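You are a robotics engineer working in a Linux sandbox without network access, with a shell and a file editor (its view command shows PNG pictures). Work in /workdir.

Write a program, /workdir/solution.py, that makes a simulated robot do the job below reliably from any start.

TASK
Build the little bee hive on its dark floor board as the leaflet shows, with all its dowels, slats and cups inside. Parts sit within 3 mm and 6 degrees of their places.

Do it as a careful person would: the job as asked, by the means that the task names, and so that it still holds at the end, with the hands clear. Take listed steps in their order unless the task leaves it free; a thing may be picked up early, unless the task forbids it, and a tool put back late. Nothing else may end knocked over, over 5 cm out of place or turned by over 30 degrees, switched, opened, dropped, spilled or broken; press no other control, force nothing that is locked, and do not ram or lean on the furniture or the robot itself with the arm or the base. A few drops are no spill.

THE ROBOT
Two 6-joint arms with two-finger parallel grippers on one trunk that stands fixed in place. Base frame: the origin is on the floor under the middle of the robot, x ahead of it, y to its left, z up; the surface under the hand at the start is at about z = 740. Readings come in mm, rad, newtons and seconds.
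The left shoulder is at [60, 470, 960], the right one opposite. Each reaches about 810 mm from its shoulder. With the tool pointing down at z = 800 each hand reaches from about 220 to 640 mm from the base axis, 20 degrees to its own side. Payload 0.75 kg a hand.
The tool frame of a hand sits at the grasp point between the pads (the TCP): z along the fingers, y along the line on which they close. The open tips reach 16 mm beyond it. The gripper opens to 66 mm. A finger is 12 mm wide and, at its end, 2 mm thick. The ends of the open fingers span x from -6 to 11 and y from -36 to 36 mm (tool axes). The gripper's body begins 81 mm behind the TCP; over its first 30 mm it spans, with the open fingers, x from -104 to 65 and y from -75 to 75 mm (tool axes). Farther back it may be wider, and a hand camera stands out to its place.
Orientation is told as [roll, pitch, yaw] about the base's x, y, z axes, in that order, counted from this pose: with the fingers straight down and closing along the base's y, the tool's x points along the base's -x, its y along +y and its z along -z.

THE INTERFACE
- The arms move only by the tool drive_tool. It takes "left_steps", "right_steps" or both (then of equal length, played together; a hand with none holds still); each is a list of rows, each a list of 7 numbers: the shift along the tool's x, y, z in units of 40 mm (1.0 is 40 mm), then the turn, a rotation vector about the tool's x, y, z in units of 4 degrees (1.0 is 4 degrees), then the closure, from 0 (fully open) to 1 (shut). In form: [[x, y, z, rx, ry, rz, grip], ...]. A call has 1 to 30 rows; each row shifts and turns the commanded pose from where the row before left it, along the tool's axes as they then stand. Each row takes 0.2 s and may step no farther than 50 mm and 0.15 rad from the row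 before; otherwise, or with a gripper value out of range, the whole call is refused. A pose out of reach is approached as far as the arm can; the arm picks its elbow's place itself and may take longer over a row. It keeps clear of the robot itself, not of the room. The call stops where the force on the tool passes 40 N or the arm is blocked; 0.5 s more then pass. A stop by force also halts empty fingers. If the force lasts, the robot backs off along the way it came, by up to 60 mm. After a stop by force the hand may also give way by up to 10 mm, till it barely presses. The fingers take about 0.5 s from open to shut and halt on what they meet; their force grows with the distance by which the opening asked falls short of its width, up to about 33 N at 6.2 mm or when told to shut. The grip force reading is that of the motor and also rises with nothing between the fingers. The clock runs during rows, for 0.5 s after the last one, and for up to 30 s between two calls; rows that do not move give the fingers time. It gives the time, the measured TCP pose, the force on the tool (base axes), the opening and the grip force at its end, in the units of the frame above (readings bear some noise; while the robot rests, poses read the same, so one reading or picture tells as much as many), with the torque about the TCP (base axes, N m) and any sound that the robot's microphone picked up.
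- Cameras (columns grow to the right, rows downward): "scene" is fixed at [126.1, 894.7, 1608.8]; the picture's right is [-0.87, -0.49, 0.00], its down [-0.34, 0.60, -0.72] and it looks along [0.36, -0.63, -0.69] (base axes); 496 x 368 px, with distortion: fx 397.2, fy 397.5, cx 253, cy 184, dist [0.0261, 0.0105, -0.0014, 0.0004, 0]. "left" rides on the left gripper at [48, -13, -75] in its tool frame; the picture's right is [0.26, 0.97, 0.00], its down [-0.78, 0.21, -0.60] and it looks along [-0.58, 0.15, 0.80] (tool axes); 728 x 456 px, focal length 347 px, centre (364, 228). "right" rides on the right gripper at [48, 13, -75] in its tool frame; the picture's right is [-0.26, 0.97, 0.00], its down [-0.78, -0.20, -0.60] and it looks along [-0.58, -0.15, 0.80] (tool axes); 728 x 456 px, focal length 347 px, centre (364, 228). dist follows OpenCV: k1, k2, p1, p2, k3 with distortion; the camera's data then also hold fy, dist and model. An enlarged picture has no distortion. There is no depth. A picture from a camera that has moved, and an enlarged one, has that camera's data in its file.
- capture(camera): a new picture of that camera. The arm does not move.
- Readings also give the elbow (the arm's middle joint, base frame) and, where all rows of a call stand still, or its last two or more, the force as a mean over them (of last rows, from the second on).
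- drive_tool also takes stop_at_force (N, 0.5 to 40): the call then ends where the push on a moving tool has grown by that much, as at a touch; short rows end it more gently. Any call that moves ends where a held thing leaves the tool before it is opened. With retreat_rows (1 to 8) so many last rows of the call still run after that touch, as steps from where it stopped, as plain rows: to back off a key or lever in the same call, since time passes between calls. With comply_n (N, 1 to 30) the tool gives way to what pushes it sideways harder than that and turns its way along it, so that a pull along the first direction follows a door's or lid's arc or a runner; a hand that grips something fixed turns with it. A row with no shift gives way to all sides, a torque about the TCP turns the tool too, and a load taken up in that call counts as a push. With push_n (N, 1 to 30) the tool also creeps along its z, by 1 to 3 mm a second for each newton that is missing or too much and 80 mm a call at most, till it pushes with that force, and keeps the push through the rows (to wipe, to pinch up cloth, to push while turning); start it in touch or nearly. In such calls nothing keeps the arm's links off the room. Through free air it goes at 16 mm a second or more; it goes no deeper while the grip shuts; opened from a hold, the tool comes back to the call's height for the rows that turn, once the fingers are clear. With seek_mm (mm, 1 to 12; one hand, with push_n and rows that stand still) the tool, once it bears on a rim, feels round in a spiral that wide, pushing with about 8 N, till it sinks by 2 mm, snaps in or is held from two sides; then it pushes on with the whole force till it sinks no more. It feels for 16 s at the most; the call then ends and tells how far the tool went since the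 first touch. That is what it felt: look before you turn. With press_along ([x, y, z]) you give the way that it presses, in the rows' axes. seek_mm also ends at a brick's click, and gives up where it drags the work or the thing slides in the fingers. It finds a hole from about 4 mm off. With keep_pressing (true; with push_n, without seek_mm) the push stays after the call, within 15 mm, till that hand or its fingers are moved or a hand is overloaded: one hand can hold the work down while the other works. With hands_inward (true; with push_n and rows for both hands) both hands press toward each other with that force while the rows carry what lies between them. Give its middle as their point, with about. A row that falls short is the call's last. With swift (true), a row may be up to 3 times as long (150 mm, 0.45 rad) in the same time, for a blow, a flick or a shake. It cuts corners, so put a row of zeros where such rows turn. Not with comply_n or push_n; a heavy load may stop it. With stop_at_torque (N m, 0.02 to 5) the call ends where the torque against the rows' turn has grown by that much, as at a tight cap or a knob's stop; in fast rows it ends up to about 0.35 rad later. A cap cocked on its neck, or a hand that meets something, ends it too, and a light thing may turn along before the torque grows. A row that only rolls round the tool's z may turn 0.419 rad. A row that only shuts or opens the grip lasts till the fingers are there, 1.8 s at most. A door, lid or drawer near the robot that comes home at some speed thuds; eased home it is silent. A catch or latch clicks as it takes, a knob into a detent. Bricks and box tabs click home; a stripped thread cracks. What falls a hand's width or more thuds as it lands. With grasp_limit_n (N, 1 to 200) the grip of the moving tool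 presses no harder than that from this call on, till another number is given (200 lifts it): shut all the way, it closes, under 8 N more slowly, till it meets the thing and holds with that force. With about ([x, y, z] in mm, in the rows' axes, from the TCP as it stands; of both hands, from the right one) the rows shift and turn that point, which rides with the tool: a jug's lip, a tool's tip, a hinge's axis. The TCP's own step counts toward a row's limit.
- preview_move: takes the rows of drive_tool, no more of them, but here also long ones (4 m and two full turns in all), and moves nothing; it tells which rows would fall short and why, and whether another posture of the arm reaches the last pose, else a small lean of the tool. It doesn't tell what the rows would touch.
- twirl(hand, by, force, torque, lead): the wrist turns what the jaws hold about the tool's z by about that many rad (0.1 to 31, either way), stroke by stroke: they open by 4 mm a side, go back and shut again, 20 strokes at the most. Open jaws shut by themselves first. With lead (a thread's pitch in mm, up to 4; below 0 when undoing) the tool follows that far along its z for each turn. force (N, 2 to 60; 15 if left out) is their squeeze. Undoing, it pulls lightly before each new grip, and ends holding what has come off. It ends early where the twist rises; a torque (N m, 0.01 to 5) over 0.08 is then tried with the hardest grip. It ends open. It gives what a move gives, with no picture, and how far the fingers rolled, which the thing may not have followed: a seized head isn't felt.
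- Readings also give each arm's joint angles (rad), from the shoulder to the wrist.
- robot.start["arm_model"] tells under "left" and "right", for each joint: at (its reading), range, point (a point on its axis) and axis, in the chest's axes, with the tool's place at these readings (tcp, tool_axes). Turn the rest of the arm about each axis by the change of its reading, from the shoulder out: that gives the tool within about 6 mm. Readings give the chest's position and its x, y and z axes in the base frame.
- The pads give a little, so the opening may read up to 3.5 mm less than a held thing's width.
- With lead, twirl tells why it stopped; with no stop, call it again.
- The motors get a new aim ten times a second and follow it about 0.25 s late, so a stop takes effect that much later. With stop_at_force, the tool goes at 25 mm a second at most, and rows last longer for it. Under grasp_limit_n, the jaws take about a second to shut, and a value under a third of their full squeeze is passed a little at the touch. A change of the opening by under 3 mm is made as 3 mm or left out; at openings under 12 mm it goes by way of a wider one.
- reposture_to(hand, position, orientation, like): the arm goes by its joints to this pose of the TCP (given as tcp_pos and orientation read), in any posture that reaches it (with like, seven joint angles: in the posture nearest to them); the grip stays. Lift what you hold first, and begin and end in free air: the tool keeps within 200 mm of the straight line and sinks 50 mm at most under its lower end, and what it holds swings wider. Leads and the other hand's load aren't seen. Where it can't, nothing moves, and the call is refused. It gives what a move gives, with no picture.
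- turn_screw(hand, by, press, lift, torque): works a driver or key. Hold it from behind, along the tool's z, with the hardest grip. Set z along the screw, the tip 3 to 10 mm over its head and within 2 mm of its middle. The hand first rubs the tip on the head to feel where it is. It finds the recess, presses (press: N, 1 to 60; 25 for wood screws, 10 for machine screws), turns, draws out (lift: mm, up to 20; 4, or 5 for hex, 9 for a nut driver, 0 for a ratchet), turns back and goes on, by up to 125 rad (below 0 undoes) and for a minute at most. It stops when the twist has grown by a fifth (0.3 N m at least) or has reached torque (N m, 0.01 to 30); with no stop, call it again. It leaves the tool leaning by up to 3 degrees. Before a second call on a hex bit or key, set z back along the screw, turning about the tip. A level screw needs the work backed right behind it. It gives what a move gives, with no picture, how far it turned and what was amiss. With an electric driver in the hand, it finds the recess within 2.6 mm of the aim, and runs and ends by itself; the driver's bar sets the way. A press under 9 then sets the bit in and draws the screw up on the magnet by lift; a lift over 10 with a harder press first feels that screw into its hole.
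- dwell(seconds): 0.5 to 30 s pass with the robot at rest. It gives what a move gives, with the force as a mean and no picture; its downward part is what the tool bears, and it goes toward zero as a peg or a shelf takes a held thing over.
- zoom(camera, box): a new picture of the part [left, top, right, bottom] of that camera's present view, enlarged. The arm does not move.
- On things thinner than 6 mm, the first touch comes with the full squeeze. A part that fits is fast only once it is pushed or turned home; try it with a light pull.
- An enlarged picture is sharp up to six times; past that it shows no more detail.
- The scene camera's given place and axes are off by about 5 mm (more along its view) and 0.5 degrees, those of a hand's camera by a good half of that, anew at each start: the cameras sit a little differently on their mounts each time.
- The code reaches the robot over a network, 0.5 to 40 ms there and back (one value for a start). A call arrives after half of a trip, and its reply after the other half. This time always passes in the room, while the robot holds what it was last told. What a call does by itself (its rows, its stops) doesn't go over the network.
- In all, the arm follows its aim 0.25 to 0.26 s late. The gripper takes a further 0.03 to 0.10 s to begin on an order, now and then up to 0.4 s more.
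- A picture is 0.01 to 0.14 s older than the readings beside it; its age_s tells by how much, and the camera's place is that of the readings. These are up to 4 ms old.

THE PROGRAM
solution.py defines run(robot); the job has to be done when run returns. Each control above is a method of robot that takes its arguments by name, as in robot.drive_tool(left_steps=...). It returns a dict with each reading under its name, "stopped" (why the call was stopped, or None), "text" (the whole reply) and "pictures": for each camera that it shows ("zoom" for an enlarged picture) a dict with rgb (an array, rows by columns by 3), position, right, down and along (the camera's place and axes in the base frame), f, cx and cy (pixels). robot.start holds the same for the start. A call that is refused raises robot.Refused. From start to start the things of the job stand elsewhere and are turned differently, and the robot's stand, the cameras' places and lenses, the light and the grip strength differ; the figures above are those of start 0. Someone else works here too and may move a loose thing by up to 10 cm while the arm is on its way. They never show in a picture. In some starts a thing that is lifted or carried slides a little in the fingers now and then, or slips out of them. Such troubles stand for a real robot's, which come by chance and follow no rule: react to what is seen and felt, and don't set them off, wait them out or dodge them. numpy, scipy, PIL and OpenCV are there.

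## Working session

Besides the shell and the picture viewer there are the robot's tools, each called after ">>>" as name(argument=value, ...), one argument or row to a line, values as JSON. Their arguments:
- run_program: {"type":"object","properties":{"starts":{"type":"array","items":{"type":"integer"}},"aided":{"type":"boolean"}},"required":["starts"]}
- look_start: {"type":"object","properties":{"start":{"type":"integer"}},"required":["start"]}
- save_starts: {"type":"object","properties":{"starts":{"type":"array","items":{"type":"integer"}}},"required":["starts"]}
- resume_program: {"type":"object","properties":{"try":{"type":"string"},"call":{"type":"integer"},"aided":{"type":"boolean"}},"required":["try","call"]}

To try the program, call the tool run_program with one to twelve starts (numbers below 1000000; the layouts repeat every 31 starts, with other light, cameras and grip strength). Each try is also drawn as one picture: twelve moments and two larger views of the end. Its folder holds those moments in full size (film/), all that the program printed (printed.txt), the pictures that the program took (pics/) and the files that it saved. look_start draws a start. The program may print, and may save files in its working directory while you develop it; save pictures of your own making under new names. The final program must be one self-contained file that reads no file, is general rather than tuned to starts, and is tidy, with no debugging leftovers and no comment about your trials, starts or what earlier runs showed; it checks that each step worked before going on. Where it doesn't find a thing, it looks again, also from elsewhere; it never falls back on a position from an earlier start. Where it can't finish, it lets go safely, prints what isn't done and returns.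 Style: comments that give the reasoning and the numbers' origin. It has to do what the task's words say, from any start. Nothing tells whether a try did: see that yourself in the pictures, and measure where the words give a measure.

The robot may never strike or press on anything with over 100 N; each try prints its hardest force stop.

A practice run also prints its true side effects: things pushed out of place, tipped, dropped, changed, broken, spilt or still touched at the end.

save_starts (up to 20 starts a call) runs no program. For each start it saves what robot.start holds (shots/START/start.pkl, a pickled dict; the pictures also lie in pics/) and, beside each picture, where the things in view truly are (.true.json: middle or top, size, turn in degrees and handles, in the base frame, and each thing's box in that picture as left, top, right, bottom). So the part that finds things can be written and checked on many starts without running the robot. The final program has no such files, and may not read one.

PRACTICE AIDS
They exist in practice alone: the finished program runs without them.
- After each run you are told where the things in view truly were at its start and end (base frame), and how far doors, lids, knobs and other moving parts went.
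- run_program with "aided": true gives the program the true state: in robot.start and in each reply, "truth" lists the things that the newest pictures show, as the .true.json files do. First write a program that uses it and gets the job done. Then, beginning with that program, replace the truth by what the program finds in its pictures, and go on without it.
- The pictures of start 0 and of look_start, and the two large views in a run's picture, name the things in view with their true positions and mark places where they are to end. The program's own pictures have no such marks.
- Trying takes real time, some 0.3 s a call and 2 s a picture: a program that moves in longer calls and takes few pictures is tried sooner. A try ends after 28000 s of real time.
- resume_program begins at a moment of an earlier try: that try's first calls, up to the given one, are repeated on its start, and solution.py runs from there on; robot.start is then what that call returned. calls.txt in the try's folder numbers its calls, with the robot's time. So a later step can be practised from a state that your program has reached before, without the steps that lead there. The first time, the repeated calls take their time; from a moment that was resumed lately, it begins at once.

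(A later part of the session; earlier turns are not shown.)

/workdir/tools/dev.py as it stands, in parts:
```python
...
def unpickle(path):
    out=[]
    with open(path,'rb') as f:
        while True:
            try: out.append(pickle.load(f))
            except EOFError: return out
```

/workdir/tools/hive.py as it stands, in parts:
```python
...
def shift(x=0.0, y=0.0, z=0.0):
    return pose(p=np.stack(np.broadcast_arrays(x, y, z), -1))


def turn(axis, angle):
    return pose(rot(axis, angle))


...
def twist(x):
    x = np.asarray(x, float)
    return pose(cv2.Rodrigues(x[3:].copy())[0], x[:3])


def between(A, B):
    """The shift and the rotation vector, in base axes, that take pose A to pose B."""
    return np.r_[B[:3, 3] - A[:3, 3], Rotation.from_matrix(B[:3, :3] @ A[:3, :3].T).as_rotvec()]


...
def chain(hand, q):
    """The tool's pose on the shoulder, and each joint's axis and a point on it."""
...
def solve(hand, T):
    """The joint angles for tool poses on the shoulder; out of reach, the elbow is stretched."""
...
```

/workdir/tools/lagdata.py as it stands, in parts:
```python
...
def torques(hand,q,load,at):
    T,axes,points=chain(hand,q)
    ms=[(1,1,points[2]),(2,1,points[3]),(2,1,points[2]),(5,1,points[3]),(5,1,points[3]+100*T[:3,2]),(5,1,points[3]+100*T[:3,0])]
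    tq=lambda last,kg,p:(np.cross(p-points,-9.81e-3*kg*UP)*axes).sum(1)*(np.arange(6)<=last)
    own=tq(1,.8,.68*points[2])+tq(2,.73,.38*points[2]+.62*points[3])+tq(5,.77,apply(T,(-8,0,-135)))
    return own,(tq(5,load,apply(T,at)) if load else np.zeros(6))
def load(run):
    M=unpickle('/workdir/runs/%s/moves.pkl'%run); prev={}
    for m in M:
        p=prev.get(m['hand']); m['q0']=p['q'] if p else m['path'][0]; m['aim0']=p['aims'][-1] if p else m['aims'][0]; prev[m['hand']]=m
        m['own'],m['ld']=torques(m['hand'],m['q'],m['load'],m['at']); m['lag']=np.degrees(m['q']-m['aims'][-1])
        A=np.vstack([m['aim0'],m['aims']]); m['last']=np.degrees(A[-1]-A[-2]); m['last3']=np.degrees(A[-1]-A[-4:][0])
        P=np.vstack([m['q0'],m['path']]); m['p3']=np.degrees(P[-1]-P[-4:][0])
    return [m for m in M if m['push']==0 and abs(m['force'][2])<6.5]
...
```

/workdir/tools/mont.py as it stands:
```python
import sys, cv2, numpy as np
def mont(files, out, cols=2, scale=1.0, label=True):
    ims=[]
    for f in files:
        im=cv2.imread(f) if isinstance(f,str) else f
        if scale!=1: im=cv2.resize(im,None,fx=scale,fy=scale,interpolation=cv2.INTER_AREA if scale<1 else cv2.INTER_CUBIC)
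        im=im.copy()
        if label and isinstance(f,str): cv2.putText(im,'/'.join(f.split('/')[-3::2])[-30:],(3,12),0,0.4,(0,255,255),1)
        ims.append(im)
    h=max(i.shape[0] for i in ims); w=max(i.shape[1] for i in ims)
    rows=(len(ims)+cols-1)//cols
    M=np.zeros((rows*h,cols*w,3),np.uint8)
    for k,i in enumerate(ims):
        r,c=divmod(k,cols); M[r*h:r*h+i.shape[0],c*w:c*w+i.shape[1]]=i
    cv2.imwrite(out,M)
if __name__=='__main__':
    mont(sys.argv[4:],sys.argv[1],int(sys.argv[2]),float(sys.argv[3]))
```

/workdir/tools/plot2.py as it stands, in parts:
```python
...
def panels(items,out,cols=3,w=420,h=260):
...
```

```bash
cd /workdir && cat tools/dev.py tools/notes.py tools/lagdata.py tools/plot2.py tools/dry.py tools/lg.sh tools/build.py; ls runs | tail -30
```

```text
import sys,os,time,json,pickle
os.environ.setdefault('OMP_NUM_THREADS','1'); sys.path.insert(0,'/workdir/tools')
import numpy as np, cv2
from hive import *
import hive as hv
from mont import mont
np.set_printoptions(precision=2,suppress=True,linewidth=190)
KIND={'nest box':'nest','brood box':'brood','honey box':'honey','hive lid':'lid','hive dowel':'dowel','entrance plate':'plate','bamboo slat':'slat','feeder cup':'cup','vent bung':'bung','hive floor':'floor','slat rest':'rest','dowel block':'tray'}
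def tpose(t):
    k=KIND.get(t['name']); c=t['centre']
    P=upright(c[0],c[1],t['foot_top_z'][0],rad(t['yaw']+90))
    return k,P@shift({'nest':5,'plate':7.5,'floor':7.5}.get(k,0))
def truth(s):
    T={}
    for c in ['scene','left','right']:
        for t in json.load(open(f'/workdir/shots/{s%31}/pics/000_{c}.true.json'))['things']: T[(t['name'],tuple(t['centre']))]=t
    return [x for x in map(tpose,T.values()) if x[0]]
def deg6(x): return np.r_[x[:3],np.degrees(x[3:])]
def draw(fit,scale=1,im=None):
    view=fit.view
    if im is None:
        im=view.rgb[:,:,::-1].copy(); im[view.robot>0]=im[view.robot>0]*.7+np.array([50,0,0])
        if scale!=1: im=cv2.resize(im,None,fx=scale,fy=scale,interpolation=cv2.INTER_CUBIC)
    for e in fit.edges:
        for (u,v),h in zip(e.uv,e.hits()):
            cv2.circle(im,(int(((u+.5)*scale-.5)*16),int(((v+.5)*scale-.5)*16)),14,(0,255,0) if h>.4 else (255,0,255),-1,cv2.LINE_AA,4)
    return im
class Rec:
    """records all replies"""
    def __init__(s,robot): s.r=robot; s.start=robot.start; s.Refused=robot.Refused; s.log=[]
    def __getattr__(s,n):
        def f(**k):
            r=getattr(s.r,n)(**k); s.log.append((n,k,r)); return r
        return f
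class Play:
    def __init__(s,start,log): s.start=start; s.log=list(log); s.Refused=RuntimeError
    def __getattr__(s,n):
        def f(**k):
            m,_,r=s.log.pop(0); assert m==n,(m,n); return r
        return f
def startno(): return int(os.getcwd().split('start')[-1].split('_')[0])
np.set_printoptions(precision=1,suppress=True,linewidth=190,floatmode='fixed')
class Count:
    """counts calls; logs stops, sounds and the truth"""
    def __init__(s,robot): s.r=robot; s.start=robot.start; s.Refused=robot.Refused; s.known={}
    def __getattr__(s,n):
        if n.startswith('__'): raise AttributeError(n)
        def f(**k):
            r=getattr(s.r,n)(**k); hv.CALLS[0]+=1; hv.CALLS[1]=r.get('clock',0)
            extra=[l for l in r['text'].split('\n') if l.strip() and l.split(':')[0] not in s.start and not l.startswith(('left_','right_','chest','clock'))]
            if n not in('capture','zoom') and (r['stopped'] or any('sound' in l or 'hear' in l or 'thud' in l or 'click' in l for l in extra) or n!='drive_tool' or 'push_n' in k): note('   REPLY',r['stopped'],' | '.join(extra)[:400])
            pickle.dump((hv.CALLS[0],n,k,{a:({c:{x:y for x,y in p.items() if x!='rgb'} for c,p in b.items()} if a=='pictures' else b) for a,b in r.items() if a not in('text','truth')}),open('replies.pkl','ab'))
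            if n=='capture' and r.get('truth'): pickle.dump((hv.CALLS[0],r['truth']),open('truth.pkl','ab'))
            return r
        return f
def setup(robot):
    hv.LOG=open('log.txt','w'); os.makedirs('see',exist_ok=True); os.makedirs('ck',exist_ok=True); hv.PICS='see'; hv.SAVE[0]=checkpoint; return Count(robot)
def bind(w,R):
    w.robot=R
    for a in w.arms.values(): a.robot=R
class Slim(pickle.Pickler):
    def persistent_id(s,o):
        if isinstance(o,Shape):
            for k,v in SHAPES.items():
                if v is o: return k
class Fat(pickle.Unpickler):
    def persistent_load(s,k): return SHAPES[k]
def checkpoint(w,tag='',extra=None):
    R=w.robot; bind(w,None)
    if tag is None: smooth=extra.smooth; extra.smooth=None
    with open('ck/%s%04d.pkl'%('v' if tag is None else '',hv.CALLS[0]),'wb') as f: Slim(f).dump((w,hv.CALLS,extra))
    bind(w,R)
    if tag is None: extra.smooth=smooth
    else: note('CHECKPOINT',tag,'t=%.0f cpu=%.0f'%(hv.CALLS[1],time.process_time()))
def resume(R,path):
    w,c,extra=Fat(open(path,'rb')).load(); hv.CALLS[:]=c; bind(w,R)
    if isinstance(extra,View): extra.smooth=cv2.GaussianBlur(extra.rgb.astype(np.float32),(0,0),0.8)
    return w,extra
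def unpickle(path):
    out=[]
    with open(path,'rb') as f:
        while True:
            try: out.append(pickle.load(f))
            except EOFError: return out

import pickle
LOG=None; PICS=None; CALLS=[0,0.]; TAG=['']; MOVES=[]; SAVE=[None]
np.set_printoptions(precision=1,suppress=True,linewidth=190,floatmode='fixed')
def deg6(x): return np.r_[x[:3],np.degrees(x[3:])]
def note(*a):
    if LOG: print('%d'%CALLS[0],*a,file=LOG,flush=True)
def move_note(arm,path,aims,pushes,onward):
    if LOG: pickle.dump(dict(call=CALLS[0],hand=arm.hand,path=np.array(path),aims=np.array(aims),push=np.max(pushes),onward=onward,q=arm.q,way=arm.way,learnt=arm.learnt.copy(),load=arm.load if arm.held else 0,at=apply(arm.held.local,(0,0,20)) if arm.held else None,force=arm.force),open('moves.pkl','ab'))
def save_note(w,tag,extra=None):
    if SAVE[0]: SAVE[0](w,tag,extra)
def state_note(w,view,tag):
    TAG[0]=tag
    if SAVE[0]: SAVE[0](w,None,view)
def picture_note(view,fit,seen):
    note('  see',TAG[0],' '.join('%s%.0f/%d'%(p.kind[:2],100*q,n) for p,(q,n) in seen.items() if n>5))
    if PICS:
        im=view.rgb[:,:,::-1].copy()
        for e in fit.edges if fit else ():
            for (u,v),h in zip(e.uv,e.hits()): cv2.circle(im,(int(u*16),int(v*16)),14,(0,255,0) if h>.4 else (255,0,255),-1,cv2.LINE_AA,4)
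        cv2.putText(im,'%d %s'%(CALLS[0],TAG[0]),(4,450),0,.6,(0,255,255),2); cv2.imwrite('%s/%04d.jpg'%(PICS,CALLS[0]),im,[cv2.IMWRITE_JPEG_QUALITY,88])
import sys; sys.path.insert(0,'/workdir/tools')
from dev import *
from plot2 import panels
def torques(hand,q,load,at):
    T,axes,points=chain(hand,q)
    ms=[(1,1,points[2]),(2,1,points[3]),(2,1,points[2]),(5,1,points[3]),(5,1,points[3]+100*T[:3,2]),(5,1,points[3]+100*T[:3,0])]
    tq=lambda last,kg,p:(np.cross(p-points,-9.81e-3*kg*UP)*axes).sum(1)*(np.arange(6)<=last)
    own=tq(1,.8,.68*points[2])+tq(2,.73,.38*points[2]+.62*points[3])+tq(5,.77,apply(T,(-8,0,-135)))
    return own,(tq(5,load,apply(T,at)) if load else np.zeros(6))
def load(run):
    M=unpickle('/workdir/runs/%s/moves.pkl'%run); prev={}
    for m in M:
        p=prev.get(m['hand']); m['q0']=p['q'] if p else m['path'][0]; m['aim0']=p['aims'][-1] if p else m['aims'][0]; prev[m['hand']]=m
        m['own'],m['ld']=torques(m['hand'],m['q'],m['load'],m['at']); m['lag']=np.degrees(m['q']-m['aims'][-1])
        A=np.vstack([m['aim0'],m['aims']]); m['last']=np.degrees(A[-1]-A[-2]); m['last3']=np.degrees(A[-1]-A[-4:][0])
        P=np.vstack([m['q0'],m['path']]); m['p3']=np.degrees(P[-1]-P[-4:][0])
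    return [m for m in M if m['push']==0 and abs(m['force'][2])<6.5]
if __name__=='__main__':
    M=load(sys.argv[1]); items=[]
    for h in SIDE:
        for j in range(6):
            S=[]
            for w in (1,-1):
                for ld in (0,1):
                    K=[m for m in M if m['hand']==h and m['way'][j]==w and m['p3'][j]*w>.7 and (m['load']>0)==ld]
                    S.append((np.array([(m['own']+m['ld'])[j] if j else m['q'][0] for m in K]),np.array([m['lag'][j] for m in K])))
            items.append(('%s joint %d: lag vs torque'%(h,j),S))
    panels(items,'/workdir/view/a.png')
import numpy as np, cv2
def panels(items,out,cols=3,w=420,h=260):
    ims=[]
    for title,series in items:
        im=np.full((h,w,3),255,np.uint8); X=np.concatenate([s[0] for s in series]); Y=np.concatenate([s[1] for s in series])
        x0,x1=np.percentile(X,[0,100]); y0,y1=np.percentile(Y,[0.5,99.5]); x1+=1e-6; m=.1*(y1-y0)+1e-6; y0-=m; y1+=m
        f=lambda x,y:(int(35+(x-x0)/(x1-x0)*(w-45)),int(h-18-(y-y0)/(y1-y0)*(h-36)))
        cv2.line(im,f(x0,0),f(x1,0),(200,200,200),1)
        for s,c in zip(series,[(0,0,220),(220,0,0),(0,150,0),(0,140,255),(160,0,160),(90,90,90)]*3):
            for x,y in zip(*s[:2]): cv2.circle(im,f(x,y),1,c,-1)
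        for v in np.linspace(y0,y1,5): cv2.putText(im,'%.2f'%v,(0,f(x0,v)[1]+3),0,.33,(0,0,0),1)
        for v in np.linspace(x0,x1,5): cv2.putText(im,'%.2f'%v,(f(v,0)[0]-14,h-4),0,.33,(0,0,0),1)
        cv2.putText(im,title,(40,12),0,.42,(0,0,0),1); ims.append(im)
    while len(ims)%cols: ims.append(ims[0]*0+255)
    cv2.imwrite(out,np.vstack([np.hstack(ims[i:i+cols]) for i in range(0,len(ims),cols)]))
"""dry run on a perfect robot without pictures"""
import sys,traceback; sys.path.insert(0,'/workdir/tools')
from dev import *
st,log=pickle.load(open('/workdir/runs/013_start0/survey.pkl','rb'))
class R: start=st; Refused=RuntimeError
def drive(self,aims,**k):
    self.q=self.wanted; self.suppose(self.q); hv.CALLS[0]+=1; hv.CALLS[1]+=len(aims)*.2+.5
def set_grip(self,gap,**k): self.gap=gap or self.expect
Arm.drive=drive; Arm.set_grip=set_grip
class Dry(Builder):
    def look(self,arm,tag='',skip=()): hv.CALLS[0]+=1; return None,{p:(.9,99) for p in self.parts}
    def refit(self,*a): return .9
    def pick(self,part,leg):
        leg.arm.expect=HANDLING[part.kind].width-1; leg.arm.gap=HANDLING[part.kind].opening
        self.txt+=leg.arm.hand[0].upper()+'%.0f'%np.degrees(np.arcsin(-leg.grasp[2,0])); super().pick(part,leg)
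if __name__=='__main__':
  for s in map(int,sys.argv[1:]):
    if len(sys.argv)==2: hv.LOG=open('/tmp/dry.txt','w'); hv.move_note=lambda *a:None
    b=Dry(R()); t=time.time(); hv.CALLS[:]=0,0; b.txt=''
    L,b.area=pickle.load(open(f'/workdir/shots/layout{s}.pkl','rb'))
    for k,T in L: b.parts.append(Part(b.belief,k,None,T,spread(1,1)))
    for a in b.arms.values(): a.q=a.joints_for(a.polar(*PARKED)); a.suppose(a.q)
    try:
        for step in STEPS: b.txt+=' '+step[0][:2]; b.put_in(*step)
    except Trouble as e: b.txt+=' '+str(e)+' '+' '.join(l.split(',')[1] for l in traceback.format_exc().split('\n') if 'File' in l)
    print(s,'%.0fs'%(time.time()-t),hv.CALLS[0],'%.0f'%hv.CALLS[1],b.txt,flush=True)
#!/bin/bash
# lg.sh run from to
awk -v a=$2 -v b=$3 '$1+0>=a && $1+0<=b' runs/$1/log.txt | grep -v -E 'slid|stir\?|CHECKPOINT picked|  see |travel' | sed -E 's/ gap [0-9.]+$//; s/ +/ /g; s/\[ /[/g; s/-0\.0/0/g; s/ 0\.0/ 0/g' | cut -c1-150
import glob,sys
src=''.join(open(f).read() for f in sorted(glob.glob('/workdir/src/[a-z]_*.py')))
open('/workdir/tools/hive.py','w').write(src+open('/workdir/tools/notes.py').read())
012_start1
012_start10
012_start15
012_start4
012_start6
013_start0
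013_start1
013_start10
013_start11
013_start13
013_start14
013_start2
013_start3
013_start5
013_start7
013_start8
013_start9
014_start1
015_start1
015_start10
015_start11
015_start15
015_start6
015_start8
016_start1
016_start10
016_start11
016_start15
016_start6
016_start8
```

```bash
cd /workdir && ls runs/016_start15 runs/016_start15/pics | head -30; head -c 1500 runs/016_start15/calls.txt; echo; grep REPLY runs/016_start*/log.txt | cut -c1-420 | head -20; python3 - <<'E'
import sys; sys.path.insert(0,'tools')
from dev import *
R=unpickle('runs/016_start15/replies.pkl')
print(R[0][3].keys()); print(R[0][3]); print(len(R))
E
```

```text
runs/016_start15:
calls.txt
ck
film
film.png
log.txt
moves.pkl
pics
printed.txt
replies.pkl
see
solution.py
truth.pkl

runs/016_start15/pics:
000_left.json
000_left.png
000_right.json
000_right.png
000_scene.json
000_scene.png
004_left.json
004_left.png
006_left.json
006_left.png
008_left.json
008_left.png
010_left.json
010_left.png
014_right.json
1 4.5 s drive_tool
2 5.2 s drive_tool
3 5.5 s capture
4 6.5 s drive_tool
5 6.8 s capture
6 7.7 s drive_tool
7 8.0 s capture
8 9.2 s drive_tool
9 9.5 s capture
10 11.9 s drive_tool
11 12.6 s drive_tool
12 12.9 s capture
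13 13.8 s drive_tool
14 14.2 s capture
15 15.1 s drive_tool
16 15.4 s capture
17 16.5 s drive_tool
18 16.8 s capture
19 20.6 s drive_tool
20 20.9 s capture
21 22.5 s drive_tool
22 22.8 s capture
23 24.3 s drive_tool
24 24.6 s capture
25 26.7 s drive_tool
26 27.0 s capture
27 28.6 s drive_tool
28 28.9 s capture
29 30.5 s drive_tool
30 30.8 s capture
31 32.3 s drive_tool
32 32.6 s capture
33 34.2 s drive_tool
34 34.5 s capture
35 36.0 s drive_tool
36 36.3 s capture
37 38.3 s drive_tool
38 38.6 s capture
39 40.2 s drive_tool
40 40.5 s capture
41 42.0 s drive_tool
42 42.4 s capture
43 44.1 s drive_tool
44 47.4 s drive_tool
45 47.7 s capture
46 49.3 s drive_tool
47 49.6 s capture
48 51.2 s drive_tool
49 51.5 s capture
50 53.5 s drive_tool
51 53.8 s capture
52 55.3 s drive_tool
53 55.6 s capture
54 57.2 s drive_tool
55 57.5 s capture
56 59.1 s drive_tool
57 59.4 s capture
58 60.9 s drive_tool
59 61.2 s capture
60 62.8 s drive_tool
61 63.1 s capture
62 65.1 s drive_tool
63 65.4 s capture
64 67.0 s drive_tool
65 67.3 s capture
66 68.8 s drive_tool
67 69.1 s capture
68 70.9 s drive_tool
69 98.5 s drive_tool
70 98.8 s capture
71 99.8 s drive_tool
72 101.3 s drive_tool
73 102.5 s drive_tool
74 102.8 s capture
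75 103.8 s drive_tool
76 105.1 s drive_tool
77 105.4 s capture

runs/016_start1/log.txt:173    REPLY stopped in row 5 (left hand): the force on the tool passed its limit at 47 N (the readings are from after the stop); the commanded pose is now the measured one left joints allow a turn about the tool's z of: [5.236, -0.698] | stops so far: 1, the hardest at 47 N | stopped in row 5 (left hand): the force on the tool passed its limit at 47 N (the readings are from after the stop); t
dict_keys(['stopped', 'clock', 'left_tcp_pos', 'left_orientation', 'left_wrist_force', 'left_torque', 'left_finger_gap', 'left_finger_force', 'left_joint angles', 'left_elbow', 'right_tcp_pos', 'right_orientation', 'right_wrist_force', 'right_torque', 'right_finger_gap', 'right_finger_force', 'right_joint angles', 'right_elbow', "left joints allow a turn about the tool's z of", 'chest position', 'chest axes', 'pictures'])
{'stopped': None, 'clock': 4.5, 'left_tcp_pos': [283.6, 561.1, 1072.3], 'left_orientation': [-0.03, 0.379, 0.367], 'left_wrist_force': [3.1, 0.9, 1.1], 'left_torque': [-0.02, -0.05, 0.0], 'left_finger_gap': 65.9, 'left_finger_force': 0.0, 'left_joint angles': [-0.401, -0.145, 0.0, 1.742, 0.019, 1.925, -0.026], 'left_elbow': [73.9, 476.1, 1265.0], 'right_tcp_pos': [393.8, -291.3, 1003.7], 'right_orientation': [-0.011, 0.019, 0.004], 'right_wrist_force': [-0.5, -0.2, -1.1], 'right_torque': [-0.03, -0.02, -0.01], 'right_finger_gap': 65.9, 'right_finger_force': 0.2, 'right_joint angles': [0.492, 0.093, 0.0, 1.644, 0.0, 1.426, 0.487], 'right_elbow': [137.0, -429.0, 1253.0], "left joints allow a turn about the tool's z of": [2.967, -2.967], 'chest position': [-0.1, 0.2, 959.9], 'chest axes': [[1.0, 0.0, 0.0], [0.0, 1.0, 0.0], [0.0, 0.0, 1.0]], 'pictures': {}}
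494
```

```bash
cd /workdir && cat > /tmp/a.py <<'E'
import sys; sys.path.insert(0,'/workdir/tools')
from lagdata import *
M=load(sys.argv[1]); items=[]
for h in SIDE:
    for j in range(6):
        S=[]
        for w in (1,-1):
            K=[m for m in M if m['hand']==h and m['way'][j]==w and m['p3'][j]*w>.7]
            S.append((np.array([m['call'] for m in K]),np.array([m['lag'][j]-([0,.16,.145,1.15,1,1][j]*(m['own']+m['ld'])[j]) for m in K])))
        items.append(('%s joint %d: lag-sag vs call'%(h,j),S))
panels(items,'/workdir/view/a.png')
E
python3 /tmp/a.py 016_start15
```

```text
(no output)
```

View /workdir/view/a.png

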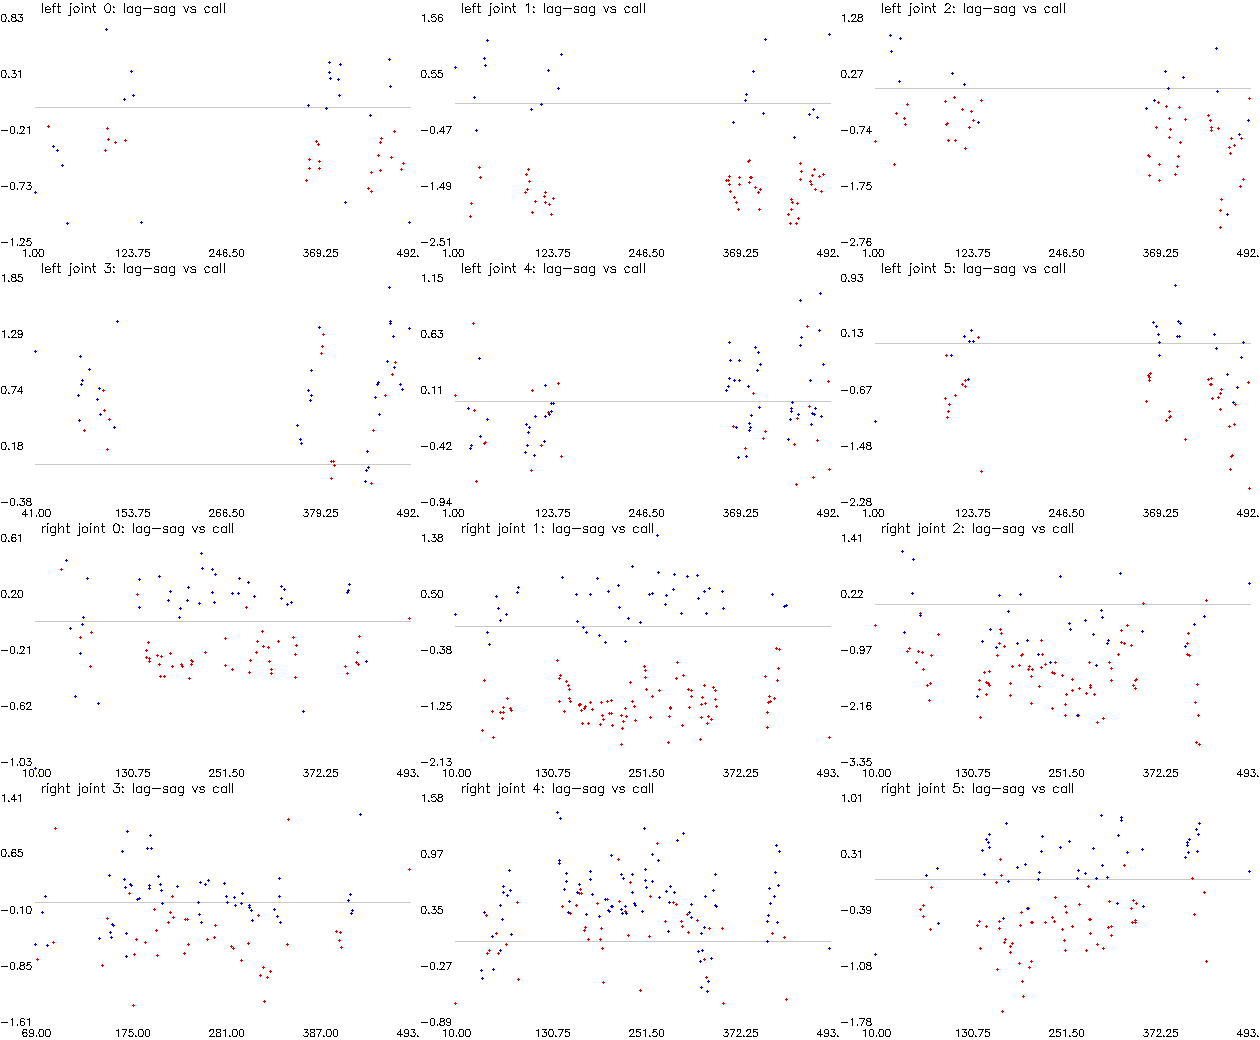

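```bash
cd /workdir && cat > /tmp/b.py <<'E'
import sys; sys.path.insert(0,'/workdir/tools')
from lagdata import *
from scipy.optimize import least_squares
np.set_printoptions(precision=2)
items=[]
for run in sys.argv[1:]:
  M=load(run)
  R=unpickle('/workdir/runs/%s/replies.pkl'%run)
  for h in SIDE:
    K=[m for m in M if m['hand']==h]
    if len(K)<40: continue
    A=np.array([chain(h,m['aims'][-1])[0] for m in K]); Q=np.array([m['q'] for m in K]); W=np.array([m['way'] for m in K]); 
    own=np.array([m['own'] for m in K]); ld=np.array([m['ld'] for m in K]); ok=np.array([m['p3']*m['way']>.7 for m in K])
    c=np.array([300,0,0.])
    def res(x,full=False):
        D=shift(*c)@twist(np.r_[x[:3],rad(x[3:6])])@shift(*-c)
        lag=np.degrees(Q-solve(h,D@A))
        r=lag-(x[6:12]*(own+ld)-W*x[12:18])
        return (r,lag) if full else np.r_[r[ok],.01*x[6:12]]
    x0=np.r_[np.zeros(6),0,.16,.145,1.15,1,1,.2,.5,.35,.2,.2,.35]
    s=least_squares(res,x0,loss='soft_l1',f_scale=.15); r,lag=res(s.x,True); r0,_=res(x0,True)
    print(run,h,len(K),'D',s.x[:6],'k',s.x[6:12],'f',s.x[12:],'\n  rms0',np.array([r0[ok[:,j],j].std() for j in range(6)]),'rms',np.array([r[ok[:,j],j].std() for j in range(6)]))
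    if run==sys.argv[1]:
      for j in range(6): items.append(('%s %d'%(h,j),[((own+ld)[k,j] if j else Q[k,0],lag[k,j]) for w in (1,-1) for k in [ok[:,j]&(W[:,j]==w)]]))
panels(items,'/workdir/view/a.png')
E
python3 /tmp/b.py 016_start15 016_start8 016_start11 016_start6
```

```text
016_start15 left 95 D [ 1.38 -0.69  1.92 -1.27 -0.62  0.01] k [-0.00  0.16  0.17  1.21  0.35 -1.20] f [0.32 0.71 0.55 0.12 0.06 0.36] 
  rms0 [0.40 0.55 0.60 0.46 0.37 0.44] rms [0.18 0.26 0.53 0.21 0.33 0.27]
016_start15 right 157 D [ 2.20  1.49  4.23  0.58 -1.00  0.03] k [-0.00  0.16  0.18  1.07  0.65  1.23] f [0.23 0.78 0.59 0.22 0.12 0.35] 
  rms0 [0.24 0.42 0.66 0.43 0.39 0.36] rms [0.16 0.29 0.48 0.28 0.31 0.29]
016_start8 left 206 D [ 2.56 -1.56  3.07 -0.58 -0.85 -0.05] k [ 0.00  0.15  0.20  0.82  0.73 -0.71] f [0.29 0.71 0.53 0.15 0.09 0.24] 
  rms0 [0.24 0.38 0.40 0.59 0.35 0.37] rms [0.14 0.26 0.35 0.21 0.28 0.24]
016_start11 left 67 D [ 0.33 -1.60  4.10 -1.03 -0.78 -0.02] k [0.00 0.17 0.15 0.97 0.59 0.20] f [0.36 0.75 0.31 0.17 0.05 0.28] 
  rms0 [0.38 0.43 0.50 0.62 0.36 0.48] rms [0.16 0.26 0.44 0.21 0.31 0.23]
016_start6 left 58 D [ 1.25 -0.26  4.79 -0.49 -1.05  0.07] k [ 0.00  0.16  0.19  1.04  0.49 -6.43] f [0.24 0.70 0.65 0.12 0.10 0.33] 
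  rms0 [0.38 0.30 0.46 0.59 0.30 0.39] rms [0.18 0.22 0.43 0.16 0.26 0.23]
```

View /workdir/view/a.png

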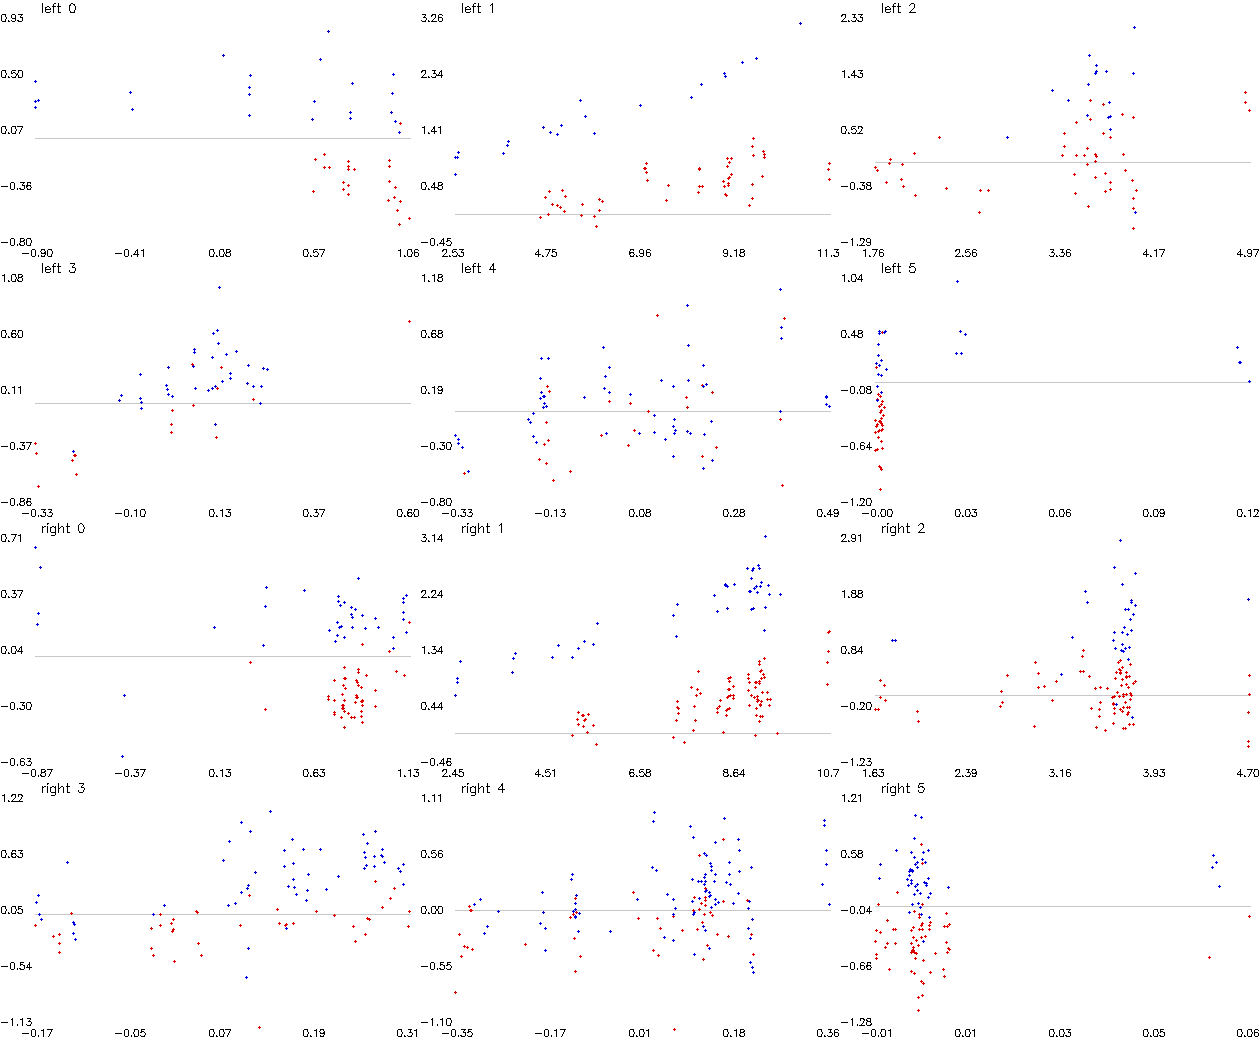

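```bash
cd /workdir && cat > /tmp/c.py <<'E'
import sys; sys.path.insert(0,'/workdir/tools')
from lagdata import *
np.set_printoptions(precision=2,floatmode='fixed',sign='+')
M=unpickle('/workdir/runs/016_start15/moves.pkl'); load('016_start15')
x=np.array([2.20,1.49,4.23,.58,-1,.03]); c=np.array([300,0,0.]); D=shift(*c)@twist(np.r_[x[:3],rad(x[3:6])])@shift(*-c)
prev=None
for m in M:
    if m['hand']!='right': continue
    A=solve('right',D@np.array([chain('right',a)[0] for a in m['aims']]))
    if 168<=m['call']<=225:
        own,ld=torques('right',m['q'],m['load'],m['at'])
        lag=np.degrees(m['q']-A[-1])-np.array([0,.16,.17,1.1,1,1])*(own+ld)
        print(m['call'],'n%2d'%len(A),'p%d'%m['push'],'el%4.0f'%np.degrees(m['q'][2]),'last',np.degrees(A[-1]-np.vstack([prev,A])[-2])[:3],'last3',np.degrees(A[-1]-np.vstack([prev,A])[-4:][0])[:3],'lag',lag,'F',m['force'].round(0))
    prev=A[-1]
E
python3 /tmp/c.py
```

```text
168 n19 p0 el 136 last [+0.31 -0.60 +2.21] last3 [+1.16 -2.25 +8.25] lag [-0.11 +0.66 -0.62 +0.94 +0.26 -1.01] F [+2.00 +3.00 -2.00]
170 n 2 p0 el 133 last [-1.32 +3.36 -1.97] last3 [-3.17 +7.65 -4.28] lag [+0.47 -0.60 +0.71 +0.32 +0.41 -0.26] F [-2.00 -2.00 +3.00]
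171 n 5 p0 el 132 last [+0.19 +0.60 +0.21] last3 [+1.28 +2.39 +1.91] lag [-0.15 -0.56 -0.32 +0.15 +0.32 -0.09] F [+1.00 +1.00 +1.00]
172 n 5 p0 el 132 last [+0.19 +0.60 +0.21] last3 [+1.31 +3.83 +1.50] lag [-0.24 -0.56 -0.01 -0.78 +0.36 +0.69] F [+1.00 +0.00 +2.00]
173 n 5 p0 el 132 last [+0.19 +0.60 +0.21] last3 [+1.38 +3.87 +1.15] lag [-0.09 -0.65 -0.11 -0.47 +0.32 +0.48] F [+0.00 +1.00 +2.00]
174 n 2 p0 el 132 last [-0.01 +1.16 -0.15] last3 [-0.09 +2.39 -0.62] lag [+0.02 -0.84 +0.41 +0.86 +0.02 -1.16] F [-1.00 -2.00 +3.00]
176 n 1 p0 el 132 last [-0.59 -3.93 +0.10] last3 [-0.59 -3.93 +0.10] lag [+0.14 +0.63 +0.23 +0.09 +0.15 -0.09] F [-1.00 -1.00 -2.00]
177 n 5 p0 el 132 last [+0.19 +0.60 +0.21] last3 [+1.22 +3.96 +1.25] lag [-0.25 -0.63 -0.38 +0.19 -0.08 -0.35] F [+1.00 +0.00 +1.00]
178 n 2 p0 el 131 last [-0.01 +1.16 -0.15] last3 [+0.13 +2.22 -0.71] lag [-0.29 -0.57 +0.23 +0.13 -0.03 -0.25] F [-1.00 -1.00 +2.00]
180 n 4 p0 el 132 last [+0.01 -1.46 +0.07] last3 [+0.02 -4.43 +0.34] lag [-0.22 +0.54 -0.14 -1.32 +0.07 +0.99] F [+2.00 +3.00 -2.00]
182 n14 p0 el  39 last [-0.18 +3.73 -4.49] last3 [ -0.75 +14.92 -17.81] lag [+0.18 -1.53 +1.62 -0.47 -0.61 +0.54] F [-6.00 -9.00 +0.00]
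184 n 2 p0 el  47 last [-0.45 -2.16 +4.13] last3 [-0.94 -6.46 +9.57] lag [+0.23 +0.74 -0.41 -0.24 +0.21 -0.47] F [+5.00 +8.00 -1.00]
185 n 5 p0 el  47 last [+0.20 +0.22 +0.21] last3 [+1.33 +2.77 +0.80] lag [-0.20 -0.95 -0.64 +0.30 +0.30 -0.52] F [+2.00 +2.00 +1.00]
187 n 5 p0 el  48 last [+0.20 +0.22 +0.21] last3 [+1.26 +2.53 +0.81] lag [-0.30 -1.05 -0.06 +0.32 +0.04 -0.41] F [-1.00 -2.00 +1.00]
188 n14 p5 el  49 last [+0.13 +0.27 -0.53] last3 [+0.68 +1.47 -1.47] lag [-0.22 -0.93 +0.48 -0.36 -0.53 +0.32] F [-1.00 -2.00 +4.00]
189 n 9 p5 el  40 last [+0.16 +0.61 -1.04] last3 [+0.48 +1.78 -3.02] lag [-0.46 -1.10 +0.14 +0.03 -0.09 +0.35] F [-4.00 -6.00 +2.00]
190 n 3 p5 el  40 last [-0.01 +0.13 +1.32] last3 [-0.02 +0.62 +1.17] lag [-0.35 -0.92 -1.24 -0.32 +0.16 -0.38] F [+2.00 +2.00 +5.00]
192 n 1 p0 el  38 last [-0.34 -0.47 -2.18] last3 [-0.34 -0.47 -2.18] lag [+0.01 -0.20 -0.25 +0.12 +0.60 -0.05] F [-2.00 -4.00 +0.00]
194 n 2 p0 el  37 last [+0.01 -0.57 -0.53] last3 [+0.03 -1.72 -2.91] lag [-0.03 +0.70 +1.03 -0.32 -0.24 +0.76] F [-0.00 -0.00 -2.00]
196 n11 p0 el 138 last [-0.82 -2.71 +6.51] last3 [ -3.32 -11.08 +26.48] lag [+0.09 +0.48 -0.81 +0.76 +0.13 -0.86] F [+2.00 +3.00 -3.00]
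198 n 2 p0 el 135 last [-0.91 +3.65 -1.93] last3 [-1.99 +8.30 -4.57] lag [+0.16 -0.85 +0.72 +0.01 -0.05 -0.19] F [-2.00 -1.00 +3.00]
199 n 5 p0 el 135 last [+0.19 +0.62 +0.21] last3 [+1.21 +2.47 +1.98] lag [-0.24 -0.48 -0.55 +0.01 +0.10 +0.02] F [+1.00 +1.00 +2.00]
200 n 5 p0 el 134 last [+0.19 +0.62 +0.21] last3 [+1.21 +3.82 +1.79] lag [-0.25 -0.69 -0.54 +0.68 -0.12 -0.83] F [+2.00 -0.00 +2.00]
201 n 2 p0 el 134 last [-0.00 +1.20 -0.16] last3 [+0.00 +2.53 -1.27] lag [-0.17 -0.74 +0.20 +0.49 -0.46 -0.99] F [-2.00 -2.00 +2.00]
204 n 4 p0 el 134 last [+0.00 -1.51 +0.07] last3 [+0.01 -4.59 +0.34] lag [-0.07 +0.41 -0.50 -0.22 +0.37 +0.52] F [+2.00 +2.00 -4.00]
206 n16 p0 el  48 last [-0.23 +2.62 -4.33] last3 [ -0.97 +11.02 -18.22] lag [+0.17 -0.95 +0.56 -0.15 -0.03 +0.02] F [-6.00 -7.00 +1.00]
208 n 2 p0 el  54 last [-0.53 -1.62 +3.17] last3 [-1.02 -4.79 +6.93] lag [+0.25 +0.90 -0.29 -0.49 -0.07 -0.08] F [+4.00 +6.00 -2.00]
209 n 5 p0 el  55 last [+0.20 +0.23 +0.20] last3 [+1.28 +2.66 +0.80] lag [-0.39 -1.01 -0.21 +0.56 -0.08 -0.79] F [-1.00 -1.00 +0.00]
211 n 5 p0 el  53 last [+0.20 +0.23 +0.20] last3 [+1.34 +2.62 +1.70] lag [-0.26 -0.82 -0.98 +0.46 +0.53 -0.70] F [+1.00 +1.00 +2.00]
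212 n 5 p0 el  54 last [+0.20 +0.23 +0.20] last3 [+1.27 +2.48 +0.80] lag [-0.29 -1.02 -0.42 +0.37 -0.04 -0.22] F [-0.00 -1.00 +1.00]
213 n 5 p0 el  54 last [+0.20 +0.23 +0.20] last3 [+1.27 +2.57 +2.00] lag [-0.27 -1.20 -0.28 +0.20 -0.04 -0.22] F [+1.00 +1.00 +0.00]
214 n13 p5 el  54 last [+0.14 +0.21 -0.42] last3 [+0.63 +1.58 -1.23] lag [-0.17 -0.75 +0.04 -0.43 +0.06 +0.06] F [-4.00 -6.00 +1.00]
215 n 9 p5 el  48 last [+0.18 +0.48 -0.78] last3 [+0.53 +1.42 -2.28] lag [-0.31 -1.08 +0.45 -0.23 +0.10 +0.38] F [-5.00 -7.00 +1.00]
216 n 3 p5 el  49 last [-0.00 +0.17 +0.07] last3 [-0.02 +0.41 +1.43] lag [-0.22 -1.45 -0.47 -0.77 +0.06 +0.03] F [-0.00 +1.00 +9.00]
218 n 1 p0 el  49 last [-0.19 -1.12 -0.85] last3 [-0.19 -1.12 -0.85] lag [-0.02 -0.32 +0.37 -0.02 -0.18 +0.11] F [-3.00 -2.00 +1.00]
220 n 2 p0 el  47 last [+0.01 -0.77 -0.47] last3 [+0.02 -2.48 -1.43] lag [-0.06 +0.88 +0.26 -0.05 +0.43 +0.39] F [-1.00 -1.00 -2.00]
222 n12 p0 el  87 last [-1.94 -1.05 +2.97] last3 [ -7.91  -4.28 +12.07] lag [+0.06 +0.90 -1.08 -0.34 +0.23 +0.14] F [+5.00 +1.00 -1.00]
224 n 2 p0 el  92 last [+0.29 +1.12 +1.72] last3 [+1.01 +3.77 +3.45] lag [-0.33 -1.23 -0.09 -0.16 +0.11 -0.08] F [+1.00 -1.00 +1.00]
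225 n 5 p0 el  91 last [-0.20 +0.36 +0.20] last3 [-1.22 +1.43 +1.51] lag [+0.41 -0.76 -0.66 -0.13 +0.48 +0.41] F [-1.00 -0.00 +1.00]
```

```bash
cd /workdir && cat > /tmp/c.py <<'E'
import sys; sys.path.insert(0,'/workdir/tools')
from lagdata import *
np.set_printoptions(precision=2,floatmode='fixed',sign='+')
M=unpickle('/workdir/runs/016_start15/moves.pkl'); load('016_start15')
x=np.array([2.20,1.49,4.23,.58,-1,.03]); c=np.array([300,0,0.]); D=shift(*c)@twist(np.r_[x[:3],rad(x[3:6])])@shift(*-c)
prev=None
for m in M:
    if m['hand']!='right': continue
    A=solve('right',D@np.array([chain('right',a)[0] for a in m['aims']]))
    if 168<=m['call']<=300 and len(A)==5 and m['push']==0:
        own,ld=torques('right',m['q'],m['load'],m['at'])
        pred=A[-1]+rad(np.array([0,.16,.17,1.1,1,1])*(own+ld)-m['way']*[.23,.78,.5,.2,.15,.35])
        T=chain('right',pred)[0]; e=between(T,chain('right',m['q'])[0]); Z=turn(2,-m['q'][0])[:3,:3]
        print(m['call'],np.degrees(m['q']).round().astype(int),m['way'],'res',np.degrees(m['q']-pred),'cart',Z@e[:3],np.degrees(Z@e[3:]))
    prev=A[-1]
E
python3 /tmp/c.py
```

```text
171 [ +49  +25 +132 -109  +30 +148] [+1 +1 +1 -1 +1 +1] res [+0.08 +0.22 +0.18 -0.05 +0.47 +0.26] cart [-1.68 -0.79 -1.23] [-0.30 +0.13 -0.25]
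172 [ +49  +25 +132 -110  +30 +148] [+1 +1 +1 -1 +1 +1] res [-0.01 +0.22 +0.49 -0.98 +0.51 +1.04] cart [-2.69 -1.01 -1.74] [-0.32 +0.05 -0.07]
173 [ +49  +25 +132 -109  +30 +148] [+1 +1 +1 -1 +1 +1] res [+0.14 +0.13 +0.39 -0.67 +0.47 +0.83] cart [-1.97 -0.03 -1.05] [-0.27 -0.02 -0.04]
177 [ +48  +25 +132 -108  +30 +147] [+1 +1 +1 -1 +1 +1] res [-0.02 +0.15 +0.12 -0.01 +0.07 +0.00] cart [-1.32 -0.31 -1.37] [-0.07 +0.25 -0.03]
185 [+54 +56 +47 -38 +54 +75] [+1 +1 +1 -1 -1 +1] res [+0.03 -0.17 -0.14 +0.10 +0.15 -0.17] cart [+0.42 +0.38 +2.63] [+0.00 -0.12 +0.05]
187 [+54 +56 +48 -38 +54 +75] [+1 +1 +1 -1 -1 +1] res [-0.07 -0.27 +0.44 +0.12 -0.11 -0.06] cart [-1.07 -0.38 +0.13] [+0.10 +0.12 +0.01]
199 [ +40  +24 +135 -123  +28 +154] [+1 +1 +1 -1 +1 +1] res [-0.01 +0.30 -0.05 -0.19 +0.25 +0.37] cart [-0.10 -0.55 -1.26] [-0.05 -0.03 -0.18]
200 [ +40  +24 +134 -122  +27 +153] [+1 +1 +1 -1 +1 +1] res [-0.02 +0.09 -0.04 +0.48 +0.03 -0.48] cart [-0.61 -0.65 -0.68] [-0.11 +0.23 -0.13]
209 [+50 +52 +55 -37 +50 +72] [+1 +1 +1 -1 -1 +1] res [-0.16 -0.23 +0.29 +0.36 -0.23 -0.44] cart [-0.51 -0.78 +0.36] [+0.19 +0.08 +0.20]
211 [+50 +53 +53 -37 +51 +72] [+1 +1 +1 -1 -1 +1] res [-0.03 -0.04 -0.48 +0.26 +0.38 -0.35] cart [+0.75 -0.32 +2.87] [+0.03 -0.06 -0.05]
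212 [+50 +52 +54 -37 +50 +73] [+1 +1 +1 -1 -1 +1] res [-0.06 -0.24 +0.08 +0.17 -0.19 +0.13] cart [+0.54 -0.05 +2.14] [+0.25 -0.38 -0.10]
213 [+50 +52 +54 -37 +50 +73] [+1 +1 +1 -1 -1 +1] res [-0.04 -0.42 +0.22 +0.00 -0.19 +0.13] cart [+0.34 -0.17 +3.43] [+0.09 -0.40 -0.03]
225 [+21 +39 +91  +5 +72 +14] [-1 +1 +1 +1 -1 -1] res [+0.18 +0.02 -0.16 +0.07 +0.33 +0.06] cart [-0.15 +1.50 +0.76] [+0.05 +0.20 +0.11]
226 [+20 +38 +91  +5 +71 +14] [-1 +1 +1 +1 -1 -1] res [+0.07 -0.19 +0.12 -0.21 -0.09 +0.25] cart [+0.09 -0.24 +0.84] [-0.26 -0.15 -0.04]
230 [+21 +39 +91  +5 +72 +14] [+1 +1 +1 -1 -1 +1] res [-0.08 +0.12 -0.09 -0.18 -0.02 -0.14] cart [+0.28 -1.18 -0.63] [-0.09 -0.00 +0.16]
239 [ +43  +52  +49  -11  +62 -131] [-1 +1 +1 +1 -1 +1] res [-0.03 -0.09 +0.34 +0.18 -0.16 -0.05] cart [-0.80 +0.28 -1.07] [+0.17 +0.10 +0.02]
241 [ +43  +52  +50  -11  +61 -131] [-1 +1 +1 +1 -1 +1] res [-0.10 -0.16 +0.30 +0.18 -0.28 -0.09] cart [-0.14 -0.48 +0.11] [+0.16 -0.12 +0.00]
242 [ +43  +51  +50  -11  +61 -130] [-1 +1 +1 +1 -1 +1] res [+0.10 -0.39 +0.54 -0.16 -0.30 +0.20] cart [-0.52 +0.71 +1.35] [-0.08 -0.18 -0.01]
255 [+45 +51 +51 -20 +59 +55] [+1 +1 +1 -1 -1 +1] res [+0.10 +0.31 -0.67 -0.15 +0.15 +0.17] cart [+1.94 +0.59 +0.76] [-0.10 -0.27 -0.07]
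256 [+45 +51 +51 -20 +59 +54] [+1 +1 +1 -1 -1 +1] res [-0.10 +0.42 -0.45 +0.29 +0.03 -0.38] cart [+0.91 -0.29 -2.13] [+0.15 +0.11 +0.17]
265 [+44 +50 +54 -17 +56 +54] [+1 +1 +1 -1 -1 +1] res [-0.13 +0.06 +0.01 +0.31 +0.05 -0.13] cart [-0.49 -0.62 -1.06] [+0.25 +0.15 -0.10]
273 [+43 +51 +51 -15 +58 +52] [-1 +1 +1 +1 -1 +1] res [+0.07 +0.12 -0.09 +0.10 -0.17 +0.14] cart [+0.76 +1.16 -0.59] [+0.15 -0.17 -0.04]
286 [+48 +51 +54 -33 +59 +62] [+1 +1 +1 -1 -1 +1] res [-0.14 -0.27 +0.39 +0.11 -0.15 +0.10] cart [-0.97 -1.06 +0.46] [+0.16 -0.05 -0.17]
287 [+48 +51 +53 -33 +59 +62] [+1 +1 +1 -1 -1 +1] res [-0.05 -0.14 -0.10 +0.03 +0.02 +0.10] cart [+0.51 -0.45 +2.05] [+0.06 -0.27 -0.15]
296 [+48 +54 +48 -32 +65 +59] [+1 +1 +1 -1 -1 +1] res [+0.09 +0.49 -0.73 +0.01 +0.47 -0.17] cart [+0.63 +0.60 -1.25] [-0.09 +0.24 -0.02]
```

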